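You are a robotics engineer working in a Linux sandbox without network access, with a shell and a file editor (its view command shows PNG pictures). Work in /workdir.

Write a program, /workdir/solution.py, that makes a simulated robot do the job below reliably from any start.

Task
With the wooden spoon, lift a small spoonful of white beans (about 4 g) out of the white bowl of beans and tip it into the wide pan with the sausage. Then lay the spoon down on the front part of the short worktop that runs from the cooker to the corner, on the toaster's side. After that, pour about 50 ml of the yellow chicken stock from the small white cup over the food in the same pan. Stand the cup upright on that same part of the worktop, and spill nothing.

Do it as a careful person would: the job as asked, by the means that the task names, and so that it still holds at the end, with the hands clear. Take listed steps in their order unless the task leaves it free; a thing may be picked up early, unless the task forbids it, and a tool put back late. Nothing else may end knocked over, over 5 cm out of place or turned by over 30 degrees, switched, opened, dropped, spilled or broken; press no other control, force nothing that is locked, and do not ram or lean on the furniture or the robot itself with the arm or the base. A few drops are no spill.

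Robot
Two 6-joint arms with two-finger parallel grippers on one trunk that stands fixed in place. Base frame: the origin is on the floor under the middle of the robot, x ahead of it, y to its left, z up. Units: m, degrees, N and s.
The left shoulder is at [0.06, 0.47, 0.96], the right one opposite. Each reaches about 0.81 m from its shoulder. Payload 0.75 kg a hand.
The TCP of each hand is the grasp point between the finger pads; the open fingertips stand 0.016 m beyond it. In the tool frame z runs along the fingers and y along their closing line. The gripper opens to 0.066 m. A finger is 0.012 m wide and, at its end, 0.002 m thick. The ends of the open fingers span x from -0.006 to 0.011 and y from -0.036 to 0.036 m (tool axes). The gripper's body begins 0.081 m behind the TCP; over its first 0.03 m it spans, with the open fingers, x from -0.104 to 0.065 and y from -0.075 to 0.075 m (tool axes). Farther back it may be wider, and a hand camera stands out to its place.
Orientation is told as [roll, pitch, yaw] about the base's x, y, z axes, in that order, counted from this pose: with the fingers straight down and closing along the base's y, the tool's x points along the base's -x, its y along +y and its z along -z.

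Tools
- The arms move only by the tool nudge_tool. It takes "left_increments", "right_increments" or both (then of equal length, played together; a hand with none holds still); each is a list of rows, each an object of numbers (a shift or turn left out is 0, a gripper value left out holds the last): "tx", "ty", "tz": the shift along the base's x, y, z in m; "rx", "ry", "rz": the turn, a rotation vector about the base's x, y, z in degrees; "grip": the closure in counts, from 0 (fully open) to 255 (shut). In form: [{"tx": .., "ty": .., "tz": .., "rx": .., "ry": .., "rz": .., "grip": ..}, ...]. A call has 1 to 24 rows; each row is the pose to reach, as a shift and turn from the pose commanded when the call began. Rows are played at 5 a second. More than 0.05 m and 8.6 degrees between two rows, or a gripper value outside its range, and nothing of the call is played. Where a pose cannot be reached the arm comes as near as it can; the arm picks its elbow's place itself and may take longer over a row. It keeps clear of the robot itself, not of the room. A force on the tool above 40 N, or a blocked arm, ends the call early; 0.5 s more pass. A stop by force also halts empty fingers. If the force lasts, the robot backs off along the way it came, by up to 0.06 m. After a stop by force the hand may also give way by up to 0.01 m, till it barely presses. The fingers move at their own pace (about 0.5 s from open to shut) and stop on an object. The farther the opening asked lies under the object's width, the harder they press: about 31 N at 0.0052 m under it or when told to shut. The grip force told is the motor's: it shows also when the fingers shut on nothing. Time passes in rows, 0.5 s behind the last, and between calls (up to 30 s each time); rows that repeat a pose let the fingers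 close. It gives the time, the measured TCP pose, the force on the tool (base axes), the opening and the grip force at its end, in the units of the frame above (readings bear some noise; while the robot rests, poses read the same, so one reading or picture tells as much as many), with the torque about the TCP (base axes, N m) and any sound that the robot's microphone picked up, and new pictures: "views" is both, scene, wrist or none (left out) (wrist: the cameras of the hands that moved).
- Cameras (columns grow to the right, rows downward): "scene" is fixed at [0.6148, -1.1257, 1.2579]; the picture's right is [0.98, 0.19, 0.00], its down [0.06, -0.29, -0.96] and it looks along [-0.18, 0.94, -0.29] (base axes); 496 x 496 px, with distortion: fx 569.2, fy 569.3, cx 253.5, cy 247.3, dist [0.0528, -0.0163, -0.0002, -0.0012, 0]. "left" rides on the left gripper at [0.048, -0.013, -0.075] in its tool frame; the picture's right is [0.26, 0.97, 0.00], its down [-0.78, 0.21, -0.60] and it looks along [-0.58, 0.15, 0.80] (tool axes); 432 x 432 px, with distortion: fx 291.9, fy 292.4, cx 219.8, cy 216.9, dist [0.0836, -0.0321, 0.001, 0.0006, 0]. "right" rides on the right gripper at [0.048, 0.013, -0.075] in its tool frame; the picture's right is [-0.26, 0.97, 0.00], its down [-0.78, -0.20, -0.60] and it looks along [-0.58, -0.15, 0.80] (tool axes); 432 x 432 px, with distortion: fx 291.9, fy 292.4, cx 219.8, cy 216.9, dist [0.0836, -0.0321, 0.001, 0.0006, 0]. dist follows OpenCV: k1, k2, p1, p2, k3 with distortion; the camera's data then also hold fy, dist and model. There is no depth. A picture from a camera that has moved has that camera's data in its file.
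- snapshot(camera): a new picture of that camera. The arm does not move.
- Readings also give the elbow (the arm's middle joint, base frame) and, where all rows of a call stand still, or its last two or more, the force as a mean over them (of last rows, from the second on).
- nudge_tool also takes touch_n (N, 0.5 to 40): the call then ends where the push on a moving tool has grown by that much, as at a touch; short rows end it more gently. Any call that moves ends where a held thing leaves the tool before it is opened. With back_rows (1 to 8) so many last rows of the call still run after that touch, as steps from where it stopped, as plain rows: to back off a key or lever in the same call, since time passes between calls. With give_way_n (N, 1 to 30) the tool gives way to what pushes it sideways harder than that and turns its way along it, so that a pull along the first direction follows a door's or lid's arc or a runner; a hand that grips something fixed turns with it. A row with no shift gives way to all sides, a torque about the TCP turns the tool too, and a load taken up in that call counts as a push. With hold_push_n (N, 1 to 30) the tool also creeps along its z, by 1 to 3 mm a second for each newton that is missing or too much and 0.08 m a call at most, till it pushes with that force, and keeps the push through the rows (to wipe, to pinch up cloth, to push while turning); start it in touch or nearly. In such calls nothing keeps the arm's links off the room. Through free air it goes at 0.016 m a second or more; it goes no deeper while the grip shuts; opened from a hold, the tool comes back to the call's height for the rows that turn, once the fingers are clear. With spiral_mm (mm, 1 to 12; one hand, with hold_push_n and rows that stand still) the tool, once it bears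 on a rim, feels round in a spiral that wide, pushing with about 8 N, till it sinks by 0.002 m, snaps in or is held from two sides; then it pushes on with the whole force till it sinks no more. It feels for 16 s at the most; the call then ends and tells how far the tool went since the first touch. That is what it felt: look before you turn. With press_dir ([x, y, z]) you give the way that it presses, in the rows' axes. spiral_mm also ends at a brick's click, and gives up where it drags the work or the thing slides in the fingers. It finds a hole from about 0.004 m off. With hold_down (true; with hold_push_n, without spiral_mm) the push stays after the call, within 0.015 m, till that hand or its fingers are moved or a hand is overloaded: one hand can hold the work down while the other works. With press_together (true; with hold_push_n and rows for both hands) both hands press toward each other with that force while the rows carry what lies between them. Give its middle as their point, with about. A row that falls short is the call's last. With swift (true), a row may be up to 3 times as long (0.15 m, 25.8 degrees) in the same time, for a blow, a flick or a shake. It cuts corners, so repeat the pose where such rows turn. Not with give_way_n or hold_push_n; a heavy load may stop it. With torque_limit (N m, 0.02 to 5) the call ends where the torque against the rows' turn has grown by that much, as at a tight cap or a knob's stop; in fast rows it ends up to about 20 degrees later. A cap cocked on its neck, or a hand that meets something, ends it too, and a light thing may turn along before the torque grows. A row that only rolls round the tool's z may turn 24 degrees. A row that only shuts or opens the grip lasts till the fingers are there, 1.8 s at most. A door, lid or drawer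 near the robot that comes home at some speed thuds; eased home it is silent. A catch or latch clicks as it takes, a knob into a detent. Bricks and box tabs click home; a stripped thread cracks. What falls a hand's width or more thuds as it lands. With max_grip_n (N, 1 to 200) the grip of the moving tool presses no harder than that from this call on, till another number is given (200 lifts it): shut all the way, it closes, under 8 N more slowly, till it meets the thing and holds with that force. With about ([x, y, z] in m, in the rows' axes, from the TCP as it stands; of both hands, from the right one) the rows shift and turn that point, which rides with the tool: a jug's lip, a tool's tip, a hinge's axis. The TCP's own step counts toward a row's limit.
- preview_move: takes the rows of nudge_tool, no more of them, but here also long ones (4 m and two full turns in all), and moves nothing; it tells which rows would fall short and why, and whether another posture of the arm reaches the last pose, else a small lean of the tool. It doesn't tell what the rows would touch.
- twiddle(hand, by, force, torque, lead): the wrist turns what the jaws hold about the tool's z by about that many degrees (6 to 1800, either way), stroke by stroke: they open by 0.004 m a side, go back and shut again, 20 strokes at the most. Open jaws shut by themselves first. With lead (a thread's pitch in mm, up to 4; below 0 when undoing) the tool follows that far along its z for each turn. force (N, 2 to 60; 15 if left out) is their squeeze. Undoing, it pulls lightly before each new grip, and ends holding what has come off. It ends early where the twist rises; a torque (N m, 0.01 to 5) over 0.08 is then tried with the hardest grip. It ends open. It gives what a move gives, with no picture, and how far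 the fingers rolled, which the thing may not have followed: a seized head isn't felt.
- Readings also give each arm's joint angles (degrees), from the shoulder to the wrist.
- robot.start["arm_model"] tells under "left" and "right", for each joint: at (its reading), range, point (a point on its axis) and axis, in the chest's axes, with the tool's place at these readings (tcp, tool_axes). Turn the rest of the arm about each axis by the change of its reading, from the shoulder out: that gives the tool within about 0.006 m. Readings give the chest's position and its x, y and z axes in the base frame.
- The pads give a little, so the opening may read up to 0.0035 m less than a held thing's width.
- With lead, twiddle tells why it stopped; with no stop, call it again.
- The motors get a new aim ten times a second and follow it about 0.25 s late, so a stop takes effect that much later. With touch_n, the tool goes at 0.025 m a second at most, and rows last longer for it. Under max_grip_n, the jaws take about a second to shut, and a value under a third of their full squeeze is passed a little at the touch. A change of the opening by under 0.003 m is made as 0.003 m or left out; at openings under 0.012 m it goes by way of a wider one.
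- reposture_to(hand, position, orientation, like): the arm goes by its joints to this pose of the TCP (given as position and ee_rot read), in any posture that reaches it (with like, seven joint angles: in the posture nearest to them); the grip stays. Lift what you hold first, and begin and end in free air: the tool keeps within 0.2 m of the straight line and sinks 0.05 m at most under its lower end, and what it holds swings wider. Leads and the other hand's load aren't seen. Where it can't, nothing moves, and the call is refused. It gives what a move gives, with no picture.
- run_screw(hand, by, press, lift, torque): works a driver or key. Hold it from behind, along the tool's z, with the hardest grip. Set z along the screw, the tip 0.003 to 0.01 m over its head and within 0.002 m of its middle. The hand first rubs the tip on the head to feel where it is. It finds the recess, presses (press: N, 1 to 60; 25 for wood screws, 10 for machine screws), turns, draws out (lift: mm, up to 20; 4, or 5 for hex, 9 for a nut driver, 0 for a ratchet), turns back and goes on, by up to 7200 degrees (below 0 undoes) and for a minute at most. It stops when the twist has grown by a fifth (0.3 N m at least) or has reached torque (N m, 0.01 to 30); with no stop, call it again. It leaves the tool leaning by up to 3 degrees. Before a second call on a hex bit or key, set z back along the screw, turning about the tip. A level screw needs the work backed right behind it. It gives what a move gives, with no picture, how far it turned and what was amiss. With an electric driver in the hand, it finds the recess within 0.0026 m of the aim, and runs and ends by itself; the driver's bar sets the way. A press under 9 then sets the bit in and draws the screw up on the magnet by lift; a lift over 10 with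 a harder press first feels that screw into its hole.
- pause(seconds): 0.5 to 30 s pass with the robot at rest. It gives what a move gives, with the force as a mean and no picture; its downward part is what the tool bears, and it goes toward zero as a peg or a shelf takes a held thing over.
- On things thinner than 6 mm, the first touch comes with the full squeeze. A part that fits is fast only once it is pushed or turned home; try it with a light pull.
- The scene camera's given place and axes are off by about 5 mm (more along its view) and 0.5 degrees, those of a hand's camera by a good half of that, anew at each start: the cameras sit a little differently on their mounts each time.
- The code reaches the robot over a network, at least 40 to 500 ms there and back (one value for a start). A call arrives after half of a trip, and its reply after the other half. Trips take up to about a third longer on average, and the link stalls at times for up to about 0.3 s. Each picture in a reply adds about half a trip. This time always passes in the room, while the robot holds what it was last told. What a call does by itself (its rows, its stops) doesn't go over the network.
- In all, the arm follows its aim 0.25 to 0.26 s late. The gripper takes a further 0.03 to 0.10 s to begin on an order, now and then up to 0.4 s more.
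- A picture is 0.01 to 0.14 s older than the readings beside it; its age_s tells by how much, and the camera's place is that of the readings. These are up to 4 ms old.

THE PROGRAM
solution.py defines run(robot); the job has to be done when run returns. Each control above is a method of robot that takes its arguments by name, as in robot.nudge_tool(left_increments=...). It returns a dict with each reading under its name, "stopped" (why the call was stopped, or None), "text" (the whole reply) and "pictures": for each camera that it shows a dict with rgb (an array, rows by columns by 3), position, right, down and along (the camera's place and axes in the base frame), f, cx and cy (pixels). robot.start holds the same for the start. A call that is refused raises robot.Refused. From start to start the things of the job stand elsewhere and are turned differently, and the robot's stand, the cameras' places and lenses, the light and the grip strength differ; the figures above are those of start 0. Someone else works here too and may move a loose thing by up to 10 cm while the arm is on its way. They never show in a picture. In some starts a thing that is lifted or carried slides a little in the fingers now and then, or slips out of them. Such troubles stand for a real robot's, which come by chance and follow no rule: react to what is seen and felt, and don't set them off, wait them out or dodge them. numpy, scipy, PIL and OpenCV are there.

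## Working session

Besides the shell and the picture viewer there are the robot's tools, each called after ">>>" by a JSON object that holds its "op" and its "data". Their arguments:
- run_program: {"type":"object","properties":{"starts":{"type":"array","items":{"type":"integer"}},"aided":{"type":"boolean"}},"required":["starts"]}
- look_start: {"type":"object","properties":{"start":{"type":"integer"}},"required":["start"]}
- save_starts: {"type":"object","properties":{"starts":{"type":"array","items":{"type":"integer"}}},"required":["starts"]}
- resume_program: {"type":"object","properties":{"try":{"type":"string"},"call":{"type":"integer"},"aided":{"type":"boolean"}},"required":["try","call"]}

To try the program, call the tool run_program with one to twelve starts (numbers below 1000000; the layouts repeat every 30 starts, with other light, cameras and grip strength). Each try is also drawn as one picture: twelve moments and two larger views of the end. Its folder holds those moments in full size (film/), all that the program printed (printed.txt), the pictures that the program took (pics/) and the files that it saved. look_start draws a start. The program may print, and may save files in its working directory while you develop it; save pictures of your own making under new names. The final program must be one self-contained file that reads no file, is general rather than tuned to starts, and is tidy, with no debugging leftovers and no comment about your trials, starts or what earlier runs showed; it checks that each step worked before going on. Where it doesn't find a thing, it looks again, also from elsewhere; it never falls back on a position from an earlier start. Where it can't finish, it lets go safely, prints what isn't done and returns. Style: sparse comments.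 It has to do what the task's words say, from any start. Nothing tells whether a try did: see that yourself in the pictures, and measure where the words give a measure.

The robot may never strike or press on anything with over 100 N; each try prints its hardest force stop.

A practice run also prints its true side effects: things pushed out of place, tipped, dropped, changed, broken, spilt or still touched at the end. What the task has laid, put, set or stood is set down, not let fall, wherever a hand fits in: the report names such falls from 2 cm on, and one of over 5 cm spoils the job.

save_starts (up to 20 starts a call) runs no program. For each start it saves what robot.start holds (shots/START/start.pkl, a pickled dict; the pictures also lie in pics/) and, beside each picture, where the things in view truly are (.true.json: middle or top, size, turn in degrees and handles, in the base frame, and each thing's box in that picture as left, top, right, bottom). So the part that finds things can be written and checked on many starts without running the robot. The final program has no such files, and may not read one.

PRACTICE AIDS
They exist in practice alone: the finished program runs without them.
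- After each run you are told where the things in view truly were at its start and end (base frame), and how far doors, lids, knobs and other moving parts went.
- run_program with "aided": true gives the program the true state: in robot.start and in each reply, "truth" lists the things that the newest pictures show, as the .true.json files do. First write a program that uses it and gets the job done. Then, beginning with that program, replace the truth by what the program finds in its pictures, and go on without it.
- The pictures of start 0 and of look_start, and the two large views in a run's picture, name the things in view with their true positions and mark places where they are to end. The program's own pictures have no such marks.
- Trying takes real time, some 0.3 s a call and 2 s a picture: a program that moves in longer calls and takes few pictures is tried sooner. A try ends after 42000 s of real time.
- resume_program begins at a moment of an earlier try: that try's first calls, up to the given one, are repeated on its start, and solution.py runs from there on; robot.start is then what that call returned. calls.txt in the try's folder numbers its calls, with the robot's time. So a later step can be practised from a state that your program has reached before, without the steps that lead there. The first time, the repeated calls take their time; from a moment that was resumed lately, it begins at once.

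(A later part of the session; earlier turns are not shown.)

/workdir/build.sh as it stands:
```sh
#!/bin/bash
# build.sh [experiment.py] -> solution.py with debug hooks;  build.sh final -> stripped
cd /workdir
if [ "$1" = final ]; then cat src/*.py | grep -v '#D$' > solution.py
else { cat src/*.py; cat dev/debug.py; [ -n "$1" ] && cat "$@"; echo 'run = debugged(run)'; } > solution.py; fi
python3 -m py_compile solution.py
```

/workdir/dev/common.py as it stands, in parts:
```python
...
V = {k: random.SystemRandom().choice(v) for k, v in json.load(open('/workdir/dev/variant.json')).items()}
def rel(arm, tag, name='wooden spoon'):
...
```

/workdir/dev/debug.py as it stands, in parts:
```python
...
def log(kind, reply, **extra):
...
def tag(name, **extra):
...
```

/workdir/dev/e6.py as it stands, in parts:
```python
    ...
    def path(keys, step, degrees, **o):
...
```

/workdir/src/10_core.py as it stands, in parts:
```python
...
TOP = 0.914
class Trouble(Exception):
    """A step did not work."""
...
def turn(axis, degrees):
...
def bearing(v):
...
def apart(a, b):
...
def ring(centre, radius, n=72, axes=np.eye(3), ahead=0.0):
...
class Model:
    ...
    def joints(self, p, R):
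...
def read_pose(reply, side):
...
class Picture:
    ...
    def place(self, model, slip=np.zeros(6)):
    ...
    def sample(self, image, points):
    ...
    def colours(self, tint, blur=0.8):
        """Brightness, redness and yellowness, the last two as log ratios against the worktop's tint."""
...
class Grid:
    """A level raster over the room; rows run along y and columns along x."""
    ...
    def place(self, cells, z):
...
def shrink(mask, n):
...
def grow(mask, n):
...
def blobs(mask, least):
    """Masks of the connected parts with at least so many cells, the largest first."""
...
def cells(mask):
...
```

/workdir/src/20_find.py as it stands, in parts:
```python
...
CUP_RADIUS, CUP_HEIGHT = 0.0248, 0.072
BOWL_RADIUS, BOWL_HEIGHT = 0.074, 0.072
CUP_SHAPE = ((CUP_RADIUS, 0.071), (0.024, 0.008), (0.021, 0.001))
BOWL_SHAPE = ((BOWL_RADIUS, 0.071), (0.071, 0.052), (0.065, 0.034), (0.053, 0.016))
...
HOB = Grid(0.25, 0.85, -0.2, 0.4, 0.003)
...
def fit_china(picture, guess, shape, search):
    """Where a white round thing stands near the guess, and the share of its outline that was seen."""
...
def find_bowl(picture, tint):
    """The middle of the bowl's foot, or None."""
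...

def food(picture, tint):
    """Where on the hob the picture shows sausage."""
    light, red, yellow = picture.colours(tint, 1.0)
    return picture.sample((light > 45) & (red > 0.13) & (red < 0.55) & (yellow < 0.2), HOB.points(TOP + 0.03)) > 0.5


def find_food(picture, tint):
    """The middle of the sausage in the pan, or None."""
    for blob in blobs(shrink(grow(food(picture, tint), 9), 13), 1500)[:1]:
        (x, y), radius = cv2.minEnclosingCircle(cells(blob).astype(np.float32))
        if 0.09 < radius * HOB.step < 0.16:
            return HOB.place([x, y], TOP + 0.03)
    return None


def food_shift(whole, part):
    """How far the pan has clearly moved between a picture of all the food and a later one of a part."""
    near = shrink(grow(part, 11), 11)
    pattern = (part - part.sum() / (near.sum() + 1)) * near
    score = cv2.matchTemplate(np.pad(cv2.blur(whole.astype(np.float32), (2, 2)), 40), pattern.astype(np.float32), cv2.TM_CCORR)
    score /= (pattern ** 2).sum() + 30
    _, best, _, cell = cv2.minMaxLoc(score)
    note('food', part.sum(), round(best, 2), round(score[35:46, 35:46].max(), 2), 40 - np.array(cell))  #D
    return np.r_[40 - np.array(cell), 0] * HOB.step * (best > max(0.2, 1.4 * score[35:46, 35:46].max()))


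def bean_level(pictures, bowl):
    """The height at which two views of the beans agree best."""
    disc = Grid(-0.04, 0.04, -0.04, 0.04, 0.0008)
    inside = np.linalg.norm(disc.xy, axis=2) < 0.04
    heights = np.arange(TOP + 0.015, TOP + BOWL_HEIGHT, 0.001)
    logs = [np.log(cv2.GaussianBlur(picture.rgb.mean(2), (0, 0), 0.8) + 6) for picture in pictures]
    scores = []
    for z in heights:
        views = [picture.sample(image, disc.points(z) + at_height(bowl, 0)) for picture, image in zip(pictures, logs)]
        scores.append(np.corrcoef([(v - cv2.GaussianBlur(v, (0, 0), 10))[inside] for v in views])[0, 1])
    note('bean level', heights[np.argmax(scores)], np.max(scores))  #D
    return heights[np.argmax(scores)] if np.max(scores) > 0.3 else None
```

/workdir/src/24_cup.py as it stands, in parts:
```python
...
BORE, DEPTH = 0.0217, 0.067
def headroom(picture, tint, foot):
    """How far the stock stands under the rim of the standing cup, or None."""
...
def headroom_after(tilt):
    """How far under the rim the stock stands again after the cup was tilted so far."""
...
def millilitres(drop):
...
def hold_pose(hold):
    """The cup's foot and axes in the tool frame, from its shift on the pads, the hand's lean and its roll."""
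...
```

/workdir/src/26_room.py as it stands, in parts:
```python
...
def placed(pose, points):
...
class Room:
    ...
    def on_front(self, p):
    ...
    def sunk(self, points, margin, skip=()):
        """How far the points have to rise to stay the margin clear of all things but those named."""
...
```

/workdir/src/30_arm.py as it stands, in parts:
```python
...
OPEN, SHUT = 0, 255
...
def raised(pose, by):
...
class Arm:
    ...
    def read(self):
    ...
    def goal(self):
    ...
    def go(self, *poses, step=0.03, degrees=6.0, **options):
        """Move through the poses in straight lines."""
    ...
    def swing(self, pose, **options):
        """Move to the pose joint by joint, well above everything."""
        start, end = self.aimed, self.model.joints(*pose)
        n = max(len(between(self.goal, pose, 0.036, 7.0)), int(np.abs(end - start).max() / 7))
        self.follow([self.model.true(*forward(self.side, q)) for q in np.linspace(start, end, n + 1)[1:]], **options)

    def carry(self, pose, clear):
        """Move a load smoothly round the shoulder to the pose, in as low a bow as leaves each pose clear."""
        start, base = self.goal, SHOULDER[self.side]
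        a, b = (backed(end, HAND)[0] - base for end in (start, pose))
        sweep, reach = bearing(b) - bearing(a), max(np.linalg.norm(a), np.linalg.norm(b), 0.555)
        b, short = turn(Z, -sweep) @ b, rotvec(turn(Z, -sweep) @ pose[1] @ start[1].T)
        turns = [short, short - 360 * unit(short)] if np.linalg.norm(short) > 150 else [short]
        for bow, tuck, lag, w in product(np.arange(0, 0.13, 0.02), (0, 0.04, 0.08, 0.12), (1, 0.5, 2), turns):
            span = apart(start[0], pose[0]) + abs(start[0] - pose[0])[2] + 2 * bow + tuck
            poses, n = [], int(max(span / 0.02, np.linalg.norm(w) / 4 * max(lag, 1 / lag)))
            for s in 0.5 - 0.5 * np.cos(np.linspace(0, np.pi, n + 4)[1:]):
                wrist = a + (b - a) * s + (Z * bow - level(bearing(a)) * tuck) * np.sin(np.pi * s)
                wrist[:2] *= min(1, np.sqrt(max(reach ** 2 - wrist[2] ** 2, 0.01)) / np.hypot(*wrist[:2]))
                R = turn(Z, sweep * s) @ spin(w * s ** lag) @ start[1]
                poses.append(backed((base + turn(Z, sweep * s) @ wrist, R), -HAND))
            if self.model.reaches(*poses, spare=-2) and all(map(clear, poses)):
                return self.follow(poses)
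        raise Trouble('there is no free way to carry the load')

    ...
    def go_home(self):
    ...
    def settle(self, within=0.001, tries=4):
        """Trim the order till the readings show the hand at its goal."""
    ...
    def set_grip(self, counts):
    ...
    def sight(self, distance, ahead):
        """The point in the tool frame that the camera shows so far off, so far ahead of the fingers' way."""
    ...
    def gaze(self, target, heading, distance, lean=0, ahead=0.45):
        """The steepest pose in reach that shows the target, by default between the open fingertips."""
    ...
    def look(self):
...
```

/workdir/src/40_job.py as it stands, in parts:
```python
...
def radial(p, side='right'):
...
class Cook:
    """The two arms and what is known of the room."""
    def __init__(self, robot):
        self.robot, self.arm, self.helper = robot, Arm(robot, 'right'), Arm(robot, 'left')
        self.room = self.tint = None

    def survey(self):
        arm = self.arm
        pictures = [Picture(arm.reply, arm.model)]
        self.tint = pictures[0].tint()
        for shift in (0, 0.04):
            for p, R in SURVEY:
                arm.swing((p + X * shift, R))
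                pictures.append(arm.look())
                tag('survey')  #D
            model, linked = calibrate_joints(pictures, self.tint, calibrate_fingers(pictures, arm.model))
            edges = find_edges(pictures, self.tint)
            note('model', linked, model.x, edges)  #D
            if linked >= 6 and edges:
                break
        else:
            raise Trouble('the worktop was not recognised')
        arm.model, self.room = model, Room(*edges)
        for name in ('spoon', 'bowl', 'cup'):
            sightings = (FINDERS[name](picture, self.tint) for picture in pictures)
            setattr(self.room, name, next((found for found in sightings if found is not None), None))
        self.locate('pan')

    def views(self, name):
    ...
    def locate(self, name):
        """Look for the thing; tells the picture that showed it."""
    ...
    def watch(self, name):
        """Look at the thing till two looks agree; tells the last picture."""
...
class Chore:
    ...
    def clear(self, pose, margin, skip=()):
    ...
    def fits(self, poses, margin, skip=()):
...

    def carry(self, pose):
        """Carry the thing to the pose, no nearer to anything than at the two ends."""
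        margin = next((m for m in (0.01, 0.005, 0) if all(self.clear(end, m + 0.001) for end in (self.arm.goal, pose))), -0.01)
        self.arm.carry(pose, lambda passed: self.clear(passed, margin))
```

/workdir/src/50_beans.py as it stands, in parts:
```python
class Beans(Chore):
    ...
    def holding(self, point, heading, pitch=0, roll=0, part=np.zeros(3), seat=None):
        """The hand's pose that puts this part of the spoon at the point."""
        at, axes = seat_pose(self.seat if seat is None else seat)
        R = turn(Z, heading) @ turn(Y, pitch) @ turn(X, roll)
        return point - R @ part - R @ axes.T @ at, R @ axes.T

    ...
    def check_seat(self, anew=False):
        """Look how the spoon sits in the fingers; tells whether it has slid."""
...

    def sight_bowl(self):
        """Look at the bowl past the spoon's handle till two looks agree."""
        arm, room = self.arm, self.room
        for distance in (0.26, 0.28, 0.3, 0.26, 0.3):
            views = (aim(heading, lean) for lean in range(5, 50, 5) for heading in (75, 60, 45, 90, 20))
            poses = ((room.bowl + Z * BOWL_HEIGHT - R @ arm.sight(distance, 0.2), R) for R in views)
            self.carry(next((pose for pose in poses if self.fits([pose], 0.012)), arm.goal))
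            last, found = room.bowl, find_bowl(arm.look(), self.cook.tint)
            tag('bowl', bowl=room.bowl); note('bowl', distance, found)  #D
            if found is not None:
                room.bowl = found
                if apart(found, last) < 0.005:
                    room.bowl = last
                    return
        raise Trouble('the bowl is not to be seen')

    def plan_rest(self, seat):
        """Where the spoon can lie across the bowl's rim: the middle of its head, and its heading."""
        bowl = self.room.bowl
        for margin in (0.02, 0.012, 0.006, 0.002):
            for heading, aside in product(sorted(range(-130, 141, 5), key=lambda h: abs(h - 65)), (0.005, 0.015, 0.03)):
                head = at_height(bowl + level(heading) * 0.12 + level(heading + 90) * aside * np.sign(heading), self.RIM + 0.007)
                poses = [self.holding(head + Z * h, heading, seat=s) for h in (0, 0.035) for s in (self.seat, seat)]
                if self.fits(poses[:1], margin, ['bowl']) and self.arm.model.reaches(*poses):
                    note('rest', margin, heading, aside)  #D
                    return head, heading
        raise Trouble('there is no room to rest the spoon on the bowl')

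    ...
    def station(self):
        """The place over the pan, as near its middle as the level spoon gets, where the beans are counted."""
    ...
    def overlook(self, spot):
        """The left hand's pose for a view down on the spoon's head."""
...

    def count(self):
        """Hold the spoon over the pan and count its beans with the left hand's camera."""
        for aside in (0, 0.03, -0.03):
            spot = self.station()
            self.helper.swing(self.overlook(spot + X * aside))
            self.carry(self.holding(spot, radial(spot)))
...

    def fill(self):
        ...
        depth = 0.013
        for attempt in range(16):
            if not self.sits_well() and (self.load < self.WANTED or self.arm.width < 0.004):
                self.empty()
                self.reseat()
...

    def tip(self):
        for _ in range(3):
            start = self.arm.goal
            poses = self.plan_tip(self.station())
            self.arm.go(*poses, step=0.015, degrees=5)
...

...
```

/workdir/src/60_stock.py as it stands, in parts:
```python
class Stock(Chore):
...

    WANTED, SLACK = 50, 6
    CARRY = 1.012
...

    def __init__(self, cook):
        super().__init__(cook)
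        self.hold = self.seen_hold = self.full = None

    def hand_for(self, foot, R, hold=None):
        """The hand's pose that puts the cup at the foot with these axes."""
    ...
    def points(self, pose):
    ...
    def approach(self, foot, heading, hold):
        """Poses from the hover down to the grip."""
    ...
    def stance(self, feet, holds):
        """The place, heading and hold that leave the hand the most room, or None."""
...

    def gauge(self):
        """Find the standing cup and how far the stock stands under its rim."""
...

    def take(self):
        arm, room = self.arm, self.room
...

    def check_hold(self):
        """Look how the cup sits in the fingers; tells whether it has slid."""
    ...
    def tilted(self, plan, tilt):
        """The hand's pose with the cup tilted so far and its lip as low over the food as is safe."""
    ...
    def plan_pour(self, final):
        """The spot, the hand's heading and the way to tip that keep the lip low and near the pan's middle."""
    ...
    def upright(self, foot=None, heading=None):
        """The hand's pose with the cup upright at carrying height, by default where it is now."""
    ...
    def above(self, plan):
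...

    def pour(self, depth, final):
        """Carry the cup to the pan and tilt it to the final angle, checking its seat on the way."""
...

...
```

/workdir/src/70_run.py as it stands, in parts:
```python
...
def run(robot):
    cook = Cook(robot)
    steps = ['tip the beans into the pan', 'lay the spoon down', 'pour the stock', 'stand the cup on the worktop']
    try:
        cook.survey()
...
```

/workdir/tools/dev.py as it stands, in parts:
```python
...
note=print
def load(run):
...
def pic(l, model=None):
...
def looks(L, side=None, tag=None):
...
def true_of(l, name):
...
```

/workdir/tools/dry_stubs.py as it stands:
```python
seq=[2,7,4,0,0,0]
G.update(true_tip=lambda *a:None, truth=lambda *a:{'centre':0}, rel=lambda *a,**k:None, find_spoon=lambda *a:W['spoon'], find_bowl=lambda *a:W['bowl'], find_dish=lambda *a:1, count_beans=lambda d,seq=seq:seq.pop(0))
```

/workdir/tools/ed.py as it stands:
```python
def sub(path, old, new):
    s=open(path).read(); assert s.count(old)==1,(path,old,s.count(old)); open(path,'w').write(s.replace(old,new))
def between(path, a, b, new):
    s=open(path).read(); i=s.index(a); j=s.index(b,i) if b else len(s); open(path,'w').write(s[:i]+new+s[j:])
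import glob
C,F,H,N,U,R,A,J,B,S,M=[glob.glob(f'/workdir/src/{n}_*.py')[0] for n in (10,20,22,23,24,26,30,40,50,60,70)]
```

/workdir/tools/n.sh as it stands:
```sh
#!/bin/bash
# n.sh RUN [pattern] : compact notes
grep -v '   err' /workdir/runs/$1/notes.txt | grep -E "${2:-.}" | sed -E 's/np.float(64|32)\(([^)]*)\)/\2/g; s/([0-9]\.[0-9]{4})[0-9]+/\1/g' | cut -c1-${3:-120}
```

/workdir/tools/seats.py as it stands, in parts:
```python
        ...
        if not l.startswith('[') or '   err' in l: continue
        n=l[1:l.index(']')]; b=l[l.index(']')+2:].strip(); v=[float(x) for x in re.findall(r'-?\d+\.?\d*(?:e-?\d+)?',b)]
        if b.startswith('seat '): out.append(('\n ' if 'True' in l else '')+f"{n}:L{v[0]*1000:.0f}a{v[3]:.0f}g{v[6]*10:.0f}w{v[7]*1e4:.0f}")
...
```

```bash
cd /workdir && python3 - <<'EOF'
exec(open('/workdir/tools/ed.py').read())
between(F,'def food(picture','def bean_level(','''def find_food(picture, tint):
    """The middle of the sausage in the pan, or None."""
    light, red, yellow = picture.colours(tint, 1.0)
    meat = (light > 45) & (red > 0.13) & (red < 0.55) & (yellow < 0.2)
    mask = picture.sample(meat, HOB.points(TOP + 0.03)) > 0.5
    for blob in blobs(shrink(grow(mask, 9), 13), 1500)[:1]:
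        (x, y), radius = cv2.minEnclosingCircle(cells(blob).astype(np.float32))
        if 0.09 < radius * HOB.step < 0.16:
            return HOB.place([x, y], TOP + 0.03)
    return None


def food_shift(before, now, pan):
    """How far the food has clearly moved between two pictures from one place."""
    views = [picture.sample(picture.rgb[..., 0], pan + Grid(-r, r, -r, r, 0.002).points(0))
             for picture, r in ((now, 0.2), (before, 0.09))]
    score = cv2.matchTemplate(*(v - cv2.GaussianBlur(v, (0, 0), 5) for v in views), cv2.TM_CCORR_NORMED)
    _, best, _, cell = cv2.minMaxLoc(score)
    note('food', round(best, 2), round(score[50:61, 50:61].max(), 2), np.array(cell) - 55)  #D
    return np.r_[np.array(cell) - 55, 0] * 0.002 * (best > max(0.3, 1.3 * score[50:61, 50:61].max()))


''')
sub(J,"        self.room = self.tint = None\n","        self.room = self.tint = self.post = self.pan_picture = None\n")
sub(J,"        self.locate('pan')\n",'''        self.find_pan()

    def find_pan(self):
        """Locate the pan, and picture it with the left hand to notice later if it was moved."""
        self.locate('pan')
        self.post = self.helper.gaze(self.room.pan, radial(self.room.pan, 'left') - 10, 0.38, 20, 0.25)
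        self.helper.swing(self.post)
        self.pan_picture = self.helper.look()

    def pan_moved(self):
        self.helper.swing(self.post)
        picture = self.helper.look()
        tag('post')  #D
        shift = food_shift(self.pan_picture, picture, self.room.pan)
        if shift.any():
            self.room.pan, self.pan_picture = self.room.pan + shift, picture
        return shift.any()
''')
between(B,'    def sight_bowl(','    def plan_rest(','''    def sight_bowl(self):
        """Look past the spoon's handle whether the bowl is still in its place, else find it from higher up."""
        arm, room = self.arm, self.room
        for distance in (0.19, 0.26, 0.28, 0.3, 0.26, 0.3):
            ways = product((0, -10, -20, -30)[:1 if self.load else 4], (0, 0.03, 0.06), (70, 55, 40, 85, 20, 0))
            views = ((room.bowl + Z * BOWL_HEIGHT - X * back, self.holding(Z, heading, pitch)[1]) for pitch, back, heading in ways)
            poses = ((target - R @ arm.sight(distance, 0.15), R) for target, R in views)
            self.carry(next((pose for pose in poses if self.fits([pose], 0.012)), arm.goal))
            picture = arm.look()
            found, seen = fit_china(picture, room.bowl, BOWL_SHAPE, 0.012)
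            tag('bowl', bowl=room.bowl); note('bowl', distance, found - room.bowl, seen)  #D
            if seen > 0.25 and apart(found, room.bowl) < 0.007:
                return
            found = found if seen > 0.45 else find_bowl(picture, self.cook.tint)
            room.bowl = room.bowl if found is None else found
        raise Trouble('the bowl is not to be seen')

''')
sub(B,"        arm = self.arm\n        self.sight_bowl()\n","        arm = self.arm\n")
sub(B,"        for attempt in range(16):\n","        for attempt in range(16):\n            self.sight_bowl()\n")
sub(B,"            start = self.arm.goal\n","            while self.cook.pan_moved():\n                self.to_station()\n            start = self.arm.goal\n")
between(B,'    def count(self):','            at, axes = seat_pose','''    def to_station(self):
        spot = self.station()
        self.carry(self.holding(spot, radial(spot)))
        self.check_seat()

    def count(self):
        """Hold the spoon over the pan and count its beans with the left hand's camera."""
        for aside in (0, 0.03, -0.03):
            self.helper.swing(self.overlook(self.station() + X * aside))
            self.to_station()
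''')
sub(A,"""        start, end = self.aimed, self.model.joints(*pose)
""","""        start, end = self.aimed, self.model.joints(*pose)
        if np.allclose(start, end, atol=0.3) and not options:
            return
""")
sub(A,"def carry(self, pose, clear):","def carry(self, pose, clear, pace=1.0):")
sub(A,"max(lag, 1 / lag)))","max(lag, 1 / lag)) / pace)")
sub(J,"def carry(self, pose):","def carry(self, pose, pace=1.0):")
sub(J,"self.clear(passed, margin))","self.clear(passed, margin), pace)")

between(S,'    def gauge(self):','    def take(self):','''    def gauge(self, heading):
        """Look steeply into the standing cup for how far the stock stands under its rim."""
        arm, room = self.arm, self.room
        for aside in (0, 25, -25, 50, 0):
            arm.swing(arm.gaze(room.cup + Z * 0.06, heading + aside, 0.18, -6, 0.33), grip=OPEN)
            picture = arm.look()
            foot, seen = fit_china(picture, room.cup, CUP_SHAPE, 0.015)
            self.depth = headroom(picture, self.cook.tint, foot) if seen > 0.3 else None
            tag('gauge', cup=room.cup); note('GAUGE', foot, seen, self.depth)  #D
            if self.depth is not None:
                room.cup = foot
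                return
            if seen < 0.5:
                self.cook.watch('cup')
            heading = radial(room.cup)
        raise Trouble('the stock in the cup is not to be seen')

''')
between(S,'    def pour(self',None,'''    def pour(self):
        """Carry the cup to the pan and tilt it as far as leaves the wanted amount less in it."""
        arm = self.arm
        wanted = min(self.full + (self.WANTED + self.LAG) / millilitres(1), DEPTH - 0.001)
        final = brentq(lambda tilt: headroom_after(tilt) - wanted, 10, 89.9)
        onset = brentq(lambda tilt: headroom_after(tilt) - self.depth, 1, 89.9) - 6
        arm.go(self.upright(), step=0.015)
        self.check_hold()
        plan = None
        while plan is None or self.cook.pan_moved():
            plan = self.plan_pour(final)
            self.carry(self.above(plan))
        note('PLAN', 'final', final, 'off', apart(plan[0], self.room.pan), 'heading', plan[1] - radial(self.room.pan), [round(placed(self.tilted(plan, t), hold_pose(self.hold)[0] + hold_pose(self.hold)[1] @ (turn(Z, -plan[1]) @ plan[2] * CUP_RADIUS + Z * CUP_HEIGHT))[2], 3) for t in (35, 50, final)])  #D
        if not V['watch']: self.helper.go_home()
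        self.check_hold()
        arm.go(*(self.tilted(plan, tilt) for tilt in np.linspace(0, onset, 8)), step=0.012, degrees=5)
        if self.check_hold():
            arm.go(self.tilted(plan, onset), step=0.012, degrees=5)
        arm.settle(0.004, 1)
        arm.go(*(self.tilted(plan, tilt) for tilt in np.r_[np.arange(onset, final, V['rate']), final, final]))
        self.check_hold()
        self.helper.look(); tag('pour')  #D
        arm.go(*[self.tilted(plan, final)] * 2)
        rel(arm, 'final', 'small white cup')  #D
        top = self.above(plan)
        back = [(self.tilted(plan, final * (1 - s)), s) for s in np.linspace(0.1, 1, 10)]
        arm.go(*((p + (top[0] - back[-1][0][0]) * s, R) for (p, R), s in back), degrees=8)
        self.helper.look(); tag('pour')  #D

    def plan_stand(self):
        """A free spot of the worktop's front part, and the hand's heading there."""
        room = self.room
        spots = Grid(room.front + 0.07, room.front + 0.24, room.side - 0.46, room.side - 0.07, 0.02).points(TOP).reshape(-1, 3)
        spots = [s for s in spots[np.argsort(apart(spots, np.array([room.front + 0.18, room.side - 0.11, 0])))]
                 if room.sunk(ring(s, CUP_RADIUS, 16), 0.045) <= 0]
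        return self.stance(spots[:40], [self.hold])[:2]

    def set_down(self):
        """Stand the cup on the worktop's front part; tells the hand's heading."""
        arm = self.arm
        self.check_hold()
        if not self.clear(arm.goal, 0.005) or arm.goal[0][2] < self.CARRY:
            arm.go(self.upright(), step=0.015)
        foot, heading = self.plan_stand()
        self.carry(self.upright(foot, heading), 1.4)
        for height in (0.012, 0.006, 0.006):
            if self.check_hold() or height > 0.01:
                arm.go(self.hand_for(foot + Z * height, turn(Z, heading)), step=0.02)
        self.helper.look(); tag('pour')  #D
        hover, *inward, grip = self.approach(foot, heading, self.hold)
        arm.go(raised(grip, -0.001), step=0.004, free=False)
        rel(arm, 'down', 'small white cup')  #D
        arm.set_grip(OPEN)
        rel(arm, 'free', 'small white cup')  #D
        arm.holds, self.room.cup = None, foot
        arm.go(*inward[::-1], hover, raised(hover, 0.03), step=0.025)
        self.helper.look(); tag('pour')  #D
        return heading

    def serve(self):
        """Pour till the level in the cup, gauged while it stands, has dropped by the wanted amount."""
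        self.cook.find_pan()
        self.cook.watch('cup')
        self.gauge(radial(self.room.cup))
        self.full = self.full or self.depth
        for _ in range(4):
            note('RESULT', millilitres(self.depth - self.full))  #D
            if millilitres(self.depth - self.full) > self.WANTED - self.SLACK:
                self.helper.look(); tag('pour')  #D
                return
            self.take()
            if self.hold[3] > 45:
                self.pour()
            self.gauge(self.set_down())
        raise Trouble('too little stock came out of the cup')

    def put_away(self):
        """See to it that the cup stands on the worktop's front part."""
        for _ in range(3):
            if self.arm.holds is None and self.room.cup is None:
                self.cook.watch('cup')
            if self.room.on_front(self.room.cup):
                return
            self.take()
            self.gauge(self.set_down())
        raise Trouble('the cup does not stand in its place')
''')
sub(S,"WANTED, SLACK = 50, 6","WANTED, SLACK, LAG = 50, 7, 5  # ml; the lag has not yet run out when the cup comes up again")
sub(S,"self.hold = self.seen_hold = self.full = None","self.hold = self.seen_hold = self.full = self.depth = None")
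sub(M,"    cook = Cook(robot)\n","    cook = Cook(robot)\n    note('V', V)  #D\n")
EOF
cat > dev/variant.json <<'EOF'
{"extra":[0,0,0.02],"rate":[3.0,5.0],"pitch":[26],"more":[3],"watch":[1]}
EOF
echo "G.update(food_shift=lambda *a:np.zeros(3))" >> tools/dry_stubs.py
./build.sh dev/common.py && time OMP_NUM_THREADS=1 python3 tools/dry.py 'range(30)' '[0,3]'
cat > /tmp/a.py <<'EOF'
exec(open('/workdir/tools/dev.py').read())
L=load('016_start7'); ls=looks(L,tag='pour'); pan=np.array([.54,.11,.944])
a,b=pic(ls[0]),pic(ls[1]); print(food_shift(a,b,pan))
b.eye=b.eye+[.05,-.04,0]; print(food_shift(a,b,pan))
EOF
python3 /tmp/a.py
```

```text
19.3,23.3,24.3 ok  ['Not done: pour the stock, stand the cup on the worktop (the pan is out of reach).']
60 runs 3 bad; rows 898.0 calls 163.0
food 0.82 0.82 [0 0]
[0. 0. 0.]
food 0.82 0.1 [ 25 -20]
[ 0.05 -0.04  0.  ]
real	0m55.172s
user	1m47.472s
sys	0m0.947s
```

```bash
cd /workdir && sed -i 's/arm.go(raised(grip, -0.001), step=0.004, free=False)/arm.go(raised(grip, -0.002), step=0.004, free=False)/' src/60_stock.py && ./build.sh dev/common.py
```

```text
(no output)
```

>>> {"op": "run_program", "data": {"starts": [0,2,3,7,10,14,22], "aided": true}}

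```text
start 0: the program ran to its end; ended at 399 s after 215 calls; force stops 0; side effects: small cup tipped; spilled 72 ml or g; something was spilt; picture: runs/026_start0/film.png
truly, at the start (base frame, m): wooden spoon middle [0.402, -0.352, 0.92], turned 93.0 degrees; bean bowl middle [0.532, -0.484, 0.95], turned 83.0 degrees; saute pan middle [0.455, 0.054, 0.967], turned -154.0 degrees; short worktop top [0.52, -0.39, 0.914], turned -90.0 degrees; small white cup middle [0.509, -0.331, 0.95], turned -128.0 degrees; phone middle [0.425, 0.695, 0.918], turned -72.0 degrees
truly, at the end (base frame, m): wooden spoon middle [0.411, -0.335, 0.92], turned 90.0 degrees; bean bowl middle [0.532, -0.484, 0.95], turned 83.0 degrees; saute pan middle [0.455, 0.054, 0.967], turned -154.0 degrees; short worktop top [0.52, -0.39, 0.914], turned -90.0 degrees; small white cup middle [0.557, -0.374, 0.939], turned -126.0 degrees; phone middle [0.425, 0.695, 0.918], turned -72.0 degrees
truly, parts that move: toaster cancel button slides from 0 (shut) to 2 (open) mm: -0 at the start, -0 to -0 on the way, -0 at the end; toaster browning dial turns from 0 (shut) to 250 (open) degrees: 100 at the start, 100 to 100 on the way, 100 at the end; gadget drawer slides from 0 (shut) to 380 (open) mm: 0 at the start, 0 to 0 on the way, 0 at the end; toaster lever slides from 0 (shut) to 76 (open) mm: -0 at the start, -0 to -0 on the way, -0 at the end; rear right ring knob turns from 0 (shut) to 165 (open) degrees: 0 at the start, 0 to 0 on the way, 0 at the end; oven dial turns from 0 (shut) to 260 (open) degrees: 0 at the start, 0 to 0 on the way, 0 at the end; front right ring knob turns from 0 (shut) to 165 (open) degrees: 0 at the start, 0 to 0 on the way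, 0 at the end; oven light button slides from 0 (shut) to 2 (open) mm: -0 at the start, -0 to -0 on the way, -0 at the end
Not done: pour the stock, stand the cup on the worktop (the cup is not to be seen).

start 2: the program ran to its end; ended at 432 s after 213 calls; force stops 0; side effects: none; picture: runs/026_start2/film.png
truly, at the start (base frame, m): wooden spoon middle [0.352, -0.352, 0.92], turned 93.0 degrees; bean bowl middle [0.478, -0.553, 0.95], turned -88.0 degrees; saute pan middle [0.405, 0.054, 0.967], turned -154.0 degrees; short worktop top [0.47, -0.39, 0.914], turned -90.0 degrees; small white cup middle [0.493, -0.28, 0.95], turned -60.0 degrees; phone middle [0.375, 0.695, 0.918], turned -72.0 degrees; toaster cancel button middle [0.595, -0.468, 0.952], slid to -0.0 (shut 0.0, open 0.002); saucepan middle [0.626, 0.52, 0.992], turned 142.0 degrees; salt pig middle [0.651, -0.249, 0.973], turned -108.0 degrees; toaster browning dial middle [0.583, -0.527, 0.952], turned to 100.0 degrees (shut 0.0, open 250.0)
truly, at the end (base frame, m): wooden spoon middle [0.365, -0.393, 0.92], turned 89.0 degrees; bean bowl middle [0.478, -0.553, 0.95], turned -89.0 degrees; saute pan middle [0.405, 0.054, 0.967], turned -154.0 degrees; short worktop top [0.47, -0.39, 0.914], turned -90.0 degrees; small white cup middle [0.476, -0.259, 0.95], turned -64.0 degrees; phone middle [0.375, 0.695, 0.918], turned -72.0 degrees; toaster cancel button middle [0.595, -0.468, 0.952], slid to -0.0 (shut 0.0, open 0.002); saucepan middle [0.626, 0.52, 0.992], turned 142.0 degrees; salt pig middle [0.651, -0.249, 0.973], turned -108.0 degrees; toaster browning dial middle [0.583, -0.527, 0.952], turned to 100.0 degrees (shut 0.0, open 250.0)
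truly, parts that move: toaster cancel button slides from 0 (shut) to 2 (open) mm: -0 at the start, -0 to -0 on the way, -0 at the end; toaster browning dial turns from 0 (shut) to 250 (open) degrees: 100 at the start, 100 to 100 on the way, 100 at the end; gadget drawer slides from 0 (shut) to 380 (open) mm: 0 at the start, 0 to 0 on the way, 0 at the end; toaster lever slides from 0 (shut) to 76 (open) mm: -0 at the start, -0 to -0 on the way, -0 at the end; oven dial turns from 0 (shut) to 260 (open) degrees: 0 at the start, 0 to 0 on the way, 0 at the end; rear right ring knob turns from 0 (shut) to 165 (open) degrees: 0 at the start, 0 to 0 on the way, 0 at the end; front right ring knob turns from 0 (shut) to 165 (open) degrees: 0 at the start, 0 to 0 on the way, 0 at the end; oven light button slides from 0 (shut) to 2 (open) mm: -0 at the start, -0 to -0 on the way, -0 at the end

start 3: the program ran to its end; ended at 645 s after 307 calls; force stops 0; side effects: spilled 20 ml or g; something was spilt; picture: runs/026_start3/film.png
truly, at the start (base frame, m): wooden spoon middle [0.352, -0.352, 0.92], turned 93.0 degrees; bean bowl middle [0.478, -0.44, 0.95], turned -90.0 degrees; saute pan middle [0.405, 0.054, 0.967], turned -154.0 degrees; short worktop top [0.47, -0.39, 0.914], turned -90.0 degrees; small white cup middle [0.525, -0.265, 0.95], turned 1.0 degrees; phone middle [0.375, 0.695, 0.918], turned -72.0 degrees; toaster cancel button middle [0.595, -0.468, 0.952], slid to -0.0 (shut 0.0, open 0.002); saucepan middle [0.626, 0.52, 0.992], turned 142.0 degrees; toaster browning dial middle [0.583, -0.527, 0.952], turned to 100.0 degrees (shut 0.0, open 250.0)
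truly, at the end (base frame, m): wooden spoon middle [0.358, -0.337, 0.92], turned 92.0 degrees; bean bowl middle [0.478, -0.441, 0.95], turned -91.0 degrees; saute pan middle [0.405, 0.054, 0.967], turned -154.0 degrees; short worktop top [0.47, -0.39, 0.914], turned -90.0 degrees; small white cup middle [0.539, -0.259, 0.95], turned 0.0 degrees; phone middle [0.375, 0.695, 0.918], turned -72.0 degrees; toaster cancel button middle [0.595, -0.468, 0.952], slid to -0.0 (shut 0.0, open 0.002); saucepan middle [0.626, 0.52, 0.992], turned 142.0 degrees; toaster browning dial middle [0.583, -0.527, 0.952], turned to 100.0 degrees (shut 0.0, open 250.0); salt pig middle [0.651, -0.249, 0.973], turned -108.0 degrees
truly, parts that move: toaster cancel button slides from 0 (shut) to 2 (open) mm: -0 at the start, -0 to -0 on the way, -0 at the end; toaster browning dial turns from 0 (shut) to 250 (open) degrees: 100 at the start, 100 to 100 on the way, 100 at the end; gadget drawer slides from 0 (shut) to 380 (open) mm: 0 at the start, 0 to 0 on the way, 0 at the end; toaster lever slides from 0 (shut) to 76 (open) mm: -0 at the start, -0 to -0 on the way, -0 at the end; microwave start button slides from 0 (shut) to 2 (open) mm: -0 at the start, -0 to -0 on the way, -0 at the end; microwave stop button slides from 0 (shut) to 2 (open) mm: -0 at the start, -0 to -0 on the way, -0 at the end; microwave time dial turns from 0 (shut) to 240 (open) degrees: 0 at the start, 0 to 0 on the way, 0 at the end; oven dial turns from 0 (shut) to 260 (open) degrees: 0 at the start, 0 to 0 on the way, 0 at the end
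Not done: pour the stock, stand the cup on the worktop (there is no room for the hand at the cup).

start 7: the program ran to its end; ended at 555 s after 283 calls; force stops 0; side effects: none; picture: runs/026_start7/film.png
truly, at the start (base frame, m): wooden spoon middle [0.336, -0.402, 0.92], turned 96.0 degrees; bean bowl middle [0.48, -0.483, 0.95], turned 100.0 degrees; saute pan middle [0.405, 0.054, 0.967], turned -154.0 degrees; short worktop top [0.47, -0.39, 0.914], turned -90.0 degrees; small white cup middle [0.503, -0.285, 0.95], turned -152.0 degrees; phone middle [0.375, 0.695, 0.918], turned -72.0 degrees; toaster cancel button middle [0.595, -0.468, 0.952], slid to -0.0 (shut 0.0, open 0.002); salt pig middle [0.651, -0.249, 0.973], turned -108.0 degrees; saucepan middle [0.626, 0.52, 0.992], turned 142.0 degrees; toaster browning dial middle [0.583, -0.527, 0.952], turned to 100.0 degrees (shut 0.0, open 250.0)
truly, at the end (base frame, m): wooden spoon middle [0.365, -0.35, 0.92], turned 90.0 degrees; bean bowl middle [0.481, -0.484, 0.95], turned 98.0 degrees; saute pan middle [0.405, 0.054, 0.967], turned -154.0 degrees; short worktop top [0.47, -0.39, 0.914], turned -90.0 degrees; small white cup middle [0.473, -0.26, 0.95], turned 169.0 degrees; phone middle [0.375, 0.695, 0.918], turned -72.0 degrees; toaster cancel button middle [0.595, -0.468, 0.952], slid to -0.0 (shut 0.0, open 0.002); salt pig middle [0.651, -0.249, 0.973], turned -108.0 degrees; saucepan middle [0.626, 0.52, 0.992], turned 142.0 degrees; toaster browning dial middle [0.583, -0.527, 0.952], turned to 100.0 degrees (shut 0.0, open 250.0)
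truly, parts that move: toaster cancel button slides from 0 (shut) to 2 (open) mm: -0 at the start, -0 to -0 on the way, -0 at the end; toaster browning dial turns from 0 (shut) to 250 (open) degrees: 100 at the start, 100 to 100 on the way, 100 at the end; toaster lever slides from 0 (shut) to 76 (open) mm: -0 at the start, -0 to -0 on the way, -0 at the end; gadget drawer slides from 0 (shut) to 380 (open) mm: 0 at the start, 0 to 0 on the way, 0 at the end; oven dial turns from 0 (shut) to 260 (open) degrees: 0 at the start, 0 to 0 on the way, 0 at the end; rear right ring knob turns from 0 (shut) to 165 (open) degrees: 0 at the start, 0 to 0 on the way, 0 at the end; front right ring knob turns from 0 (shut) to 165 (open) degrees: 0 at the start, 0 to 0 on the way, 0 at the end; oven light button slides from 0 (shut) to 2 (open) mm: -0 at the start, -0 to -0 on the way, -0 at the end

start 10: the program ran to its end; ended at 367 s after 185 calls; force stops 0; side effects: spilled 7 ml or g; wooden spoon is still touched; something was spilt; picture: runs/026_start10/film.png
truly, at the start (base frame, m): wooden spoon middle [0.452, -0.352, 0.92], turned 93.0 degrees; bean bowl middle [0.578, -0.44, 0.95], turned -90.0 degrees; saute pan middle [0.431, 0.054, 0.967], turned -178.0 degrees; short worktop top [0.57, -0.39, 0.914], turned -90.0 degrees; small white cup middle [0.596, -0.179, 0.95], turned 78.0 degrees; phone middle [0.475, 0.695, 0.918], turned -72.0 degrees
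truly, at the end (base frame, m): wooden spoon middle [0.497, -0.584, 1.031], turned 63.0 degrees; bean bowl middle [0.579, -0.441, 0.95], turned -93.0 degrees; saute pan middle [0.431, 0.054, 0.967], turned -178.0 degrees; short worktop top [0.57, -0.39, 0.914], turned -90.0 degrees; small white cup middle [0.596, -0.179, 0.95], turned 78.0 degrees; toaster browning dial middle [0.683, -0.527, 0.952], turned to 100.0 degrees (shut 0.0, open 250.0); toaster cancel button middle [0.695, -0.468, 0.952], slid to -0.0 (shut 0.0, open 0.002); toaster lever middle [0.796, -0.513, 1.04], slid to -0.0 (shut 0.0, open 0.076); toaster middle [0.827, -0.517, 1.009], turned -98.0 degrees; salt pig middle [0.751, -0.249, 0.973], turned -108.0 degrees; rear right ring knob middle [0.932, 0.088, 1.135], turned to 0.0 degrees (shut 0.0, open 165.0); oven dial middle [0.93, 0.184, 1.135], turned to 0.0 degrees (shut 0.0, open 260.0); front right ring knob middle [0.932, 0.014, 1.135], turned to 0.0 degrees (shut 0.0, open 165.0)
truly, parts that move: toaster cancel button slides from 0 (shut) to 2 (open) mm: -0 at the start, -0 to -0 on the way, -0 at the end; toaster browning dial turns from 0 (shut) to 250 (open) degrees: 100 at the start, 100 to 100 on the way, 100 at the end; gadget drawer slides from 0 (shut) to 380 (open) mm: 0 at the start, 0 to 0 on the way, 0 at the end; toaster lever slides from 0 (shut) to 76 (open) mm: -0 at the start, -0 to -0 on the way, -0 at the end; rear right ring knob turns from 0 (shut) to 165 (open) degrees: 0 at the start, 0 to 0 on the way, 0 at the end; oven dial turns from 0 (shut) to 260 (open) degrees: 0 at the start, 0 to 0 on the way, 0 at the end; front right ring knob turns from 0 (shut) to 165 (open) degrees: 0 at the start, 0 to 0 on the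 way, 0 at the end
Not done: tip the beans into the pan, lay the spoon down, pour the stock, stand the cup on the worktop (a pose is out of reach).
Not done: bring the hands clear (a pose is out of reach).

start 14: the program ran to its end; ended at 506 s after 260 calls; force stops 0; side effects: none; picture: runs/026_start14/film.png
truly, at the start (base frame, m): wooden spoon middle [0.352, -0.402, 0.92], turned 93.0 degrees; bean bowl middle [0.473, -0.486, 0.95], turned -89.0 degrees; saute pan middle [0.404, 0.004, 0.967], turned -154.0 degrees; short worktop top [0.47, -0.44, 0.914], turned -90.0 degrees; small white cup middle [0.497, -0.352, 0.95], turned -61.0 degrees; phone middle [0.375, 0.645, 0.918], turned -72.0 degrees; saucepan middle [0.626, 0.47, 0.992], turned 142.0 degrees
truly, at the end (base frame, m): wooden spoon middle [0.362, -0.503, 0.92], turned 83.0 degrees; bean bowl middle [0.473, -0.486, 0.95], turned -89.0 degrees; saute pan middle [0.404, 0.004, 0.967], turned -154.0 degrees; short worktop top [0.47, -0.44, 0.914], turned -90.0 degrees; small white cup middle [0.468, -0.307, 0.95], turned -43.0 degrees; phone middle [0.375, 0.645, 0.918], turned -72.0 degrees; saucepan middle [0.626, 0.47, 0.992], turned 142.0 degrees
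truly, parts that move: toaster cancel button slides from 0 (shut) to 2 (open) mm: -0 at the start, -0 to -0 on the way, -0 at the end; toaster browning dial turns from 0 (shut) to 250 (open) degrees: 100 at the start, 100 to 100 on the way, 100 at the end; gadget drawer slides from 0 (shut) to 380 (open) mm: 0 at the start, 0 to 0 on the way, 0 at the end; toaster lever slides from 0 (shut) to 76 (open) mm: -0 at the start, -0 to -0 on the way, -0 at the end; microwave start button slides from 0 (shut) to 2 (open) mm: -0 at the start, -0 to -0 on the way, -0 at the end; microwave stop button slides from 0 (shut) to 2 (open) mm: -0 at the start, -0 to -0 on the way, -0 at the end; microwave time dial turns from 0 (shut) to 240 (open) degrees: 0 at the start, 0 to 0 on the way, 0 at the end; oven dial turns from 0 (shut) to 260 (open) degrees: 0 at the start, 0 to 0 on the way, 0 at the end

start 22: the program ran to its end; ended at 289 s after 174 calls; force stops 0; side effects: none; picture: runs/026_start22/film.png
truly, at the start (base frame, m): wooden spoon middle [0.395, -0.295, 0.92], turned -98.0 degrees; bean bowl middle [0.528, -0.44, 0.95], turned -90.0 degrees; saute pan middle [0.372, 0.056, 0.967], turned 178.0 degrees; short worktop top [0.52, -0.39, 0.914], turned -90.0 degrees; small white cup middle [0.586, -0.278, 0.95], turned 35.0 degrees; phone middle [0.425, 0.695, 0.918], turned -72.0 degrees
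truly, at the end (base frame, m): wooden spoon middle [0.413, -0.34, 0.92], turned 101.0 degrees; bean bowl middle [0.528, -0.441, 0.95], turned -91.0 degrees; saute pan middle [0.372, 0.056, 0.967], turned 178.0 degrees; short worktop top [0.52, -0.39, 0.914], turned -90.0 degrees; small white cup middle [0.522, -0.263, 0.95], turned 32.0 degrees; phone middle [0.425, 0.695, 0.918], turned -72.0 degrees
truly, parts that move: toaster cancel button slides from 0 (shut) to 2 (open) mm: -0 at the start, -0 to -0 on the way, -0 at the end; toaster browning dial turns from 0 (shut) to 250 (open) degrees: 100 at the start, 100 to 100 on the way, 100 at the end; gadget drawer slides from 0 (shut) to 380 (open) mm: 0 at the start, 0 to 0 on the way, 0 at the end; toaster lever slides from 0 (shut) to 76 (open) mm: -0 at the start, -0 to -0 on the way, -0 at the end; front right ring knob turns from 0 (shut) to 165 (open) degrees: 0 at the start, 0 to 0 on the way, 0 at the end; rear right ring knob turns from 0 (shut) to 165 (open) degrees: 0 at the start, 0 to 0 on the way, 0 at the end; oven dial turns from 0 (shut) to 260 (open) degrees: 0 at the start, 0 to 0 on the way, 0 at the end
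```

```bash
cd /workdir && cat > tools/brief.py <<'EOF'
import sys,re,glob,os,time
for run in [r for a in sys.argv[1:] for r in sorted(glob.glob(f'/workdir/runs/{a}*'))]:
    out=[]
    if not os.path.exists(run+'/notes.txt'): continue
    for l in open(run+'/notes.txt'):
        if not l.startswith('[') or '   err' in l: continue
        n=l[1:l.index(']')]; b=re.sub(r'np.float\d+','',l[l.index(']')+2:].strip()); v=[float(x) for x in re.findall(r'-?\d+\.?\d*(?:e-?\d+)?',b)]
        if b.startswith('V '): out.append(re.sub(r"[ ']",'',b[2:]))
        elif b.startswith('COUNT'): out.append((f'D{v[0]:.0f}' if 'True' in b else '')+f's{v[1]:.0f}={v[2]:.0f}')
        elif b.startswith('rest'): out.append('R')
        elif b.startswith('TIP '): out.append('TIP')
        elif b.startswith('LAID'): out.append('LAID')
        elif b.startswith('PLAN'): out.append(f'pour{v[0]:.0f}off{v[1]*1000:.0f}')
        elif b.startswith('RESULT') and v[0]: out.append(f'{v[0]:.1f}ml')
        elif b.startswith(('stopped','LOST','Trace','SLIP')): out.append(f'<{n} {b[:26]}>')
    print(os.path.basename(run),f"{(os.path.getmtime(run+'/notes.txt')-os.path.getmtime(run+'/solution.py'))/60:.0f}min",' '.join(out))
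EOF
python3 tools/brief.py 026; ls -la runs/026*/log.pkl | awk '{print $5,$9}'
```

```text
026_start0 9min {extra:0.02,rate:5.0,pitch:26,more:3,watch:1} <39 stopped: stopped in row 7 > <39 LOST in serve> R D13s26=7 s29=5 s32=5 s35=5 s38=3 TIP LAID <187 stopped: stopped in row 7 > <187 LOST in persist> <206 Traceback (most recent cal>
026_start10 9min {extra:0.02,rate:5.0,pitch:26,more:3,watch:1} R D13s26=7 s29=5 s32=5 s35=5 s38=0 R D13s26=7 s29=6 s32=6 <176 Traceback (most recent cal>
026_start14 59min {extra:0.02,rate:3.0,pitch:26,more:3,watch:1} R D13s26=9 s29=8 s32=7 s35=7 s38=7 s41=6 s44=0 R D13s26=5 TIP LAID pour71off10 54.6ml
026_start2 60min {extra:0.02,rate:5.0,pitch:26,more:3,watch:1} R D13s26=0 D16s26=6 s29=7 s32=6 s35=3 TIP LAID pour69off25 56.0ml
026_start22 50min {extra:0.02,rate:3.0,pitch:26,more:3,watch:1} R D13s26=6 s29=5 s32=4 TIP LAID pour71off10 52.0ml
026_start3 22min {extra:0.02,rate:3.0,pitch:26,more:3,watch:1} R D13s26=8 s29=6 s32=6 s35=6 s38=6 s41=6 s44=6 R D13s26=1 D16s26=2 D19s26=1 D22s26=2 TIP LAID <279 stopped: stopped in row 7 > <279 LOST in persist> 21.4ml <291 Traceback (most recent cal>
026_start7 60min {extra:0,rate:5.0,pitch:26,more:3,watch:1} R D13s26=7 s29=7 s32=7 s35=1 R D13s26=7 s29=6 s32=1 R D13s26=4 TIP LAID pour75off10 54.8ml
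7078963 runs/026_start0/log.pkl
5280692 runs/026_start10/log.pkl
8189494 runs/026_start14/log.pkl
8254311 runs/026_start2/log.pkl
6244956 runs/026_start22/log.pkl
10026619 runs/026_start3/log.pkl
9209996 runs/026_start7/log.pkl
```

```bash
cd /workdir && cat > /tmp/a.py <<'EOF'
exec(open('/workdir/tools/dev.py').read())
for run in ('026_start0','026_start3','016_start0','016_start3','016_start14','015_start2','014_start0','014_start2'):
    if not os.path.exists(f'/workdir/runs/{run}/log.pkl'): continue
    L=load(run)
    for i,l in enumerate(L):
        if l['kind']=='move' and l['reply']['stopped']:
            r=l['reply']; b=[m for m in L[:i] if m['kind']=='move' and m.get('side','right')=='right'][-1]['reply']
            print(run,i,'dt',round(r['clock']-b['clock'],2),'dz',round(r['right_position'][2]-b['right_position'][2],4),'w',b['right_width'],r['right_width'],'F',b['right_finger_force'],r['right_finger_force'],'|',r['stopped'][:150],'|',[s for s in r['text'].split('\n') if 'sound' in s.lower() or 'hear' in s.lower()])
            t=next((true_of(m,'small white cup') for m in L[i:] if true_of(m,'small white cup') and m['kind']=='look'),None); t0=next((true_of(m,'small white cup') for m in L[i::-1] if true_of(m,'small white cup') and m['kind']=='look'),None)
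            if t and b['right_width']>0.02: print('   cup moved',np.round((np.array(t['centre'])-t0['centre'])@turn(Z,bearing(read_pose(b,'right')[1][:,2]))*1000),'tilt',t['tilt'])
EOF
python3 /tmp/a.py; tools/n.sh 026_start3 'hold|stance|straddle' | tail -4;  tools/n.sh 026_start0 'hold|stance|straddle' | tail -4
```

```text
026_start0 39 dt 2.6 dz 0.0829 w 0.0092 0.0 F 31.0 21.6 | stopped in row 7 (right hand): the held thing left the tool; the commanded pose is now the measured one | []
026_start0 187 dt 3.7 dz 0.0932 w 0.0418 0.0 F 31.0 24.0 | stopped in row 7 (right hand): the held thing left the tool; the commanded pose is now the measured one | []
   cup moved [ 64.  -1. -11.] tilt 89
026_start3 279 dt 3.8 dz 0.0919 w 0.0425 0.0 F 30.2 23.8 | stopped in row 7 (right hand): the held thing left the tool; the commanded pose is now the measured one | []
   cup moved [14.  8.  0.] tilt 0
016_start0 37 dt 6.0 dz 0.0045 w 0.0435 0.0 F 31.5 23.9 | stopped in row 19 (right hand): the held thing left the tool; the commanded pose is now the measured one | []
016_start3 37 dt 2.1 dz 0.0045 w 0.0437 0.0 F 29.9 23.2 | stopped in row 1 (right hand): the held thing left the tool; the commanded pose is now the measured one | []
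016_start14 45 dt 3.8 dz 0.0906 w 0.0415 0.0 F 26.8 17.3 | stopped in row 7 (right hand): the held thing left the tool; the commanded pose is now the measured one | []
015_start2 34 dt 3.9 dz 0.0825 w 0.0434 0.0 F 33.4 26.1 | stopped in row 6 (right hand): the held thing left the tool; the commanded pose is now the measured one | []
[276] straddle [-0.0004  0.002   0.0007 54.8815 -0.2774] 0.7
[278] hold [-0.0024 -0.0009  0.0007 55.2845 -0.1331] 0.7
    foot, heading, hold = self.stance([room.cup], [np.array([0, 0, 0, lean, 0.0]) for lean in (55, 48, 40, 30)])
  File "solution.py", line 1412, in stance
[178] stance 0.02 [ 0.5097 -0.3367  0.914 ] -56 [ 0.  0.  0. 55.  0.]
[184] straddle [-0.0056  0.003   0.001  55.7926 -0.5805] 0.6875
[186] hold [-0.0073 -0.0007  0.001  55.1533 -1.3829] 0.7
```

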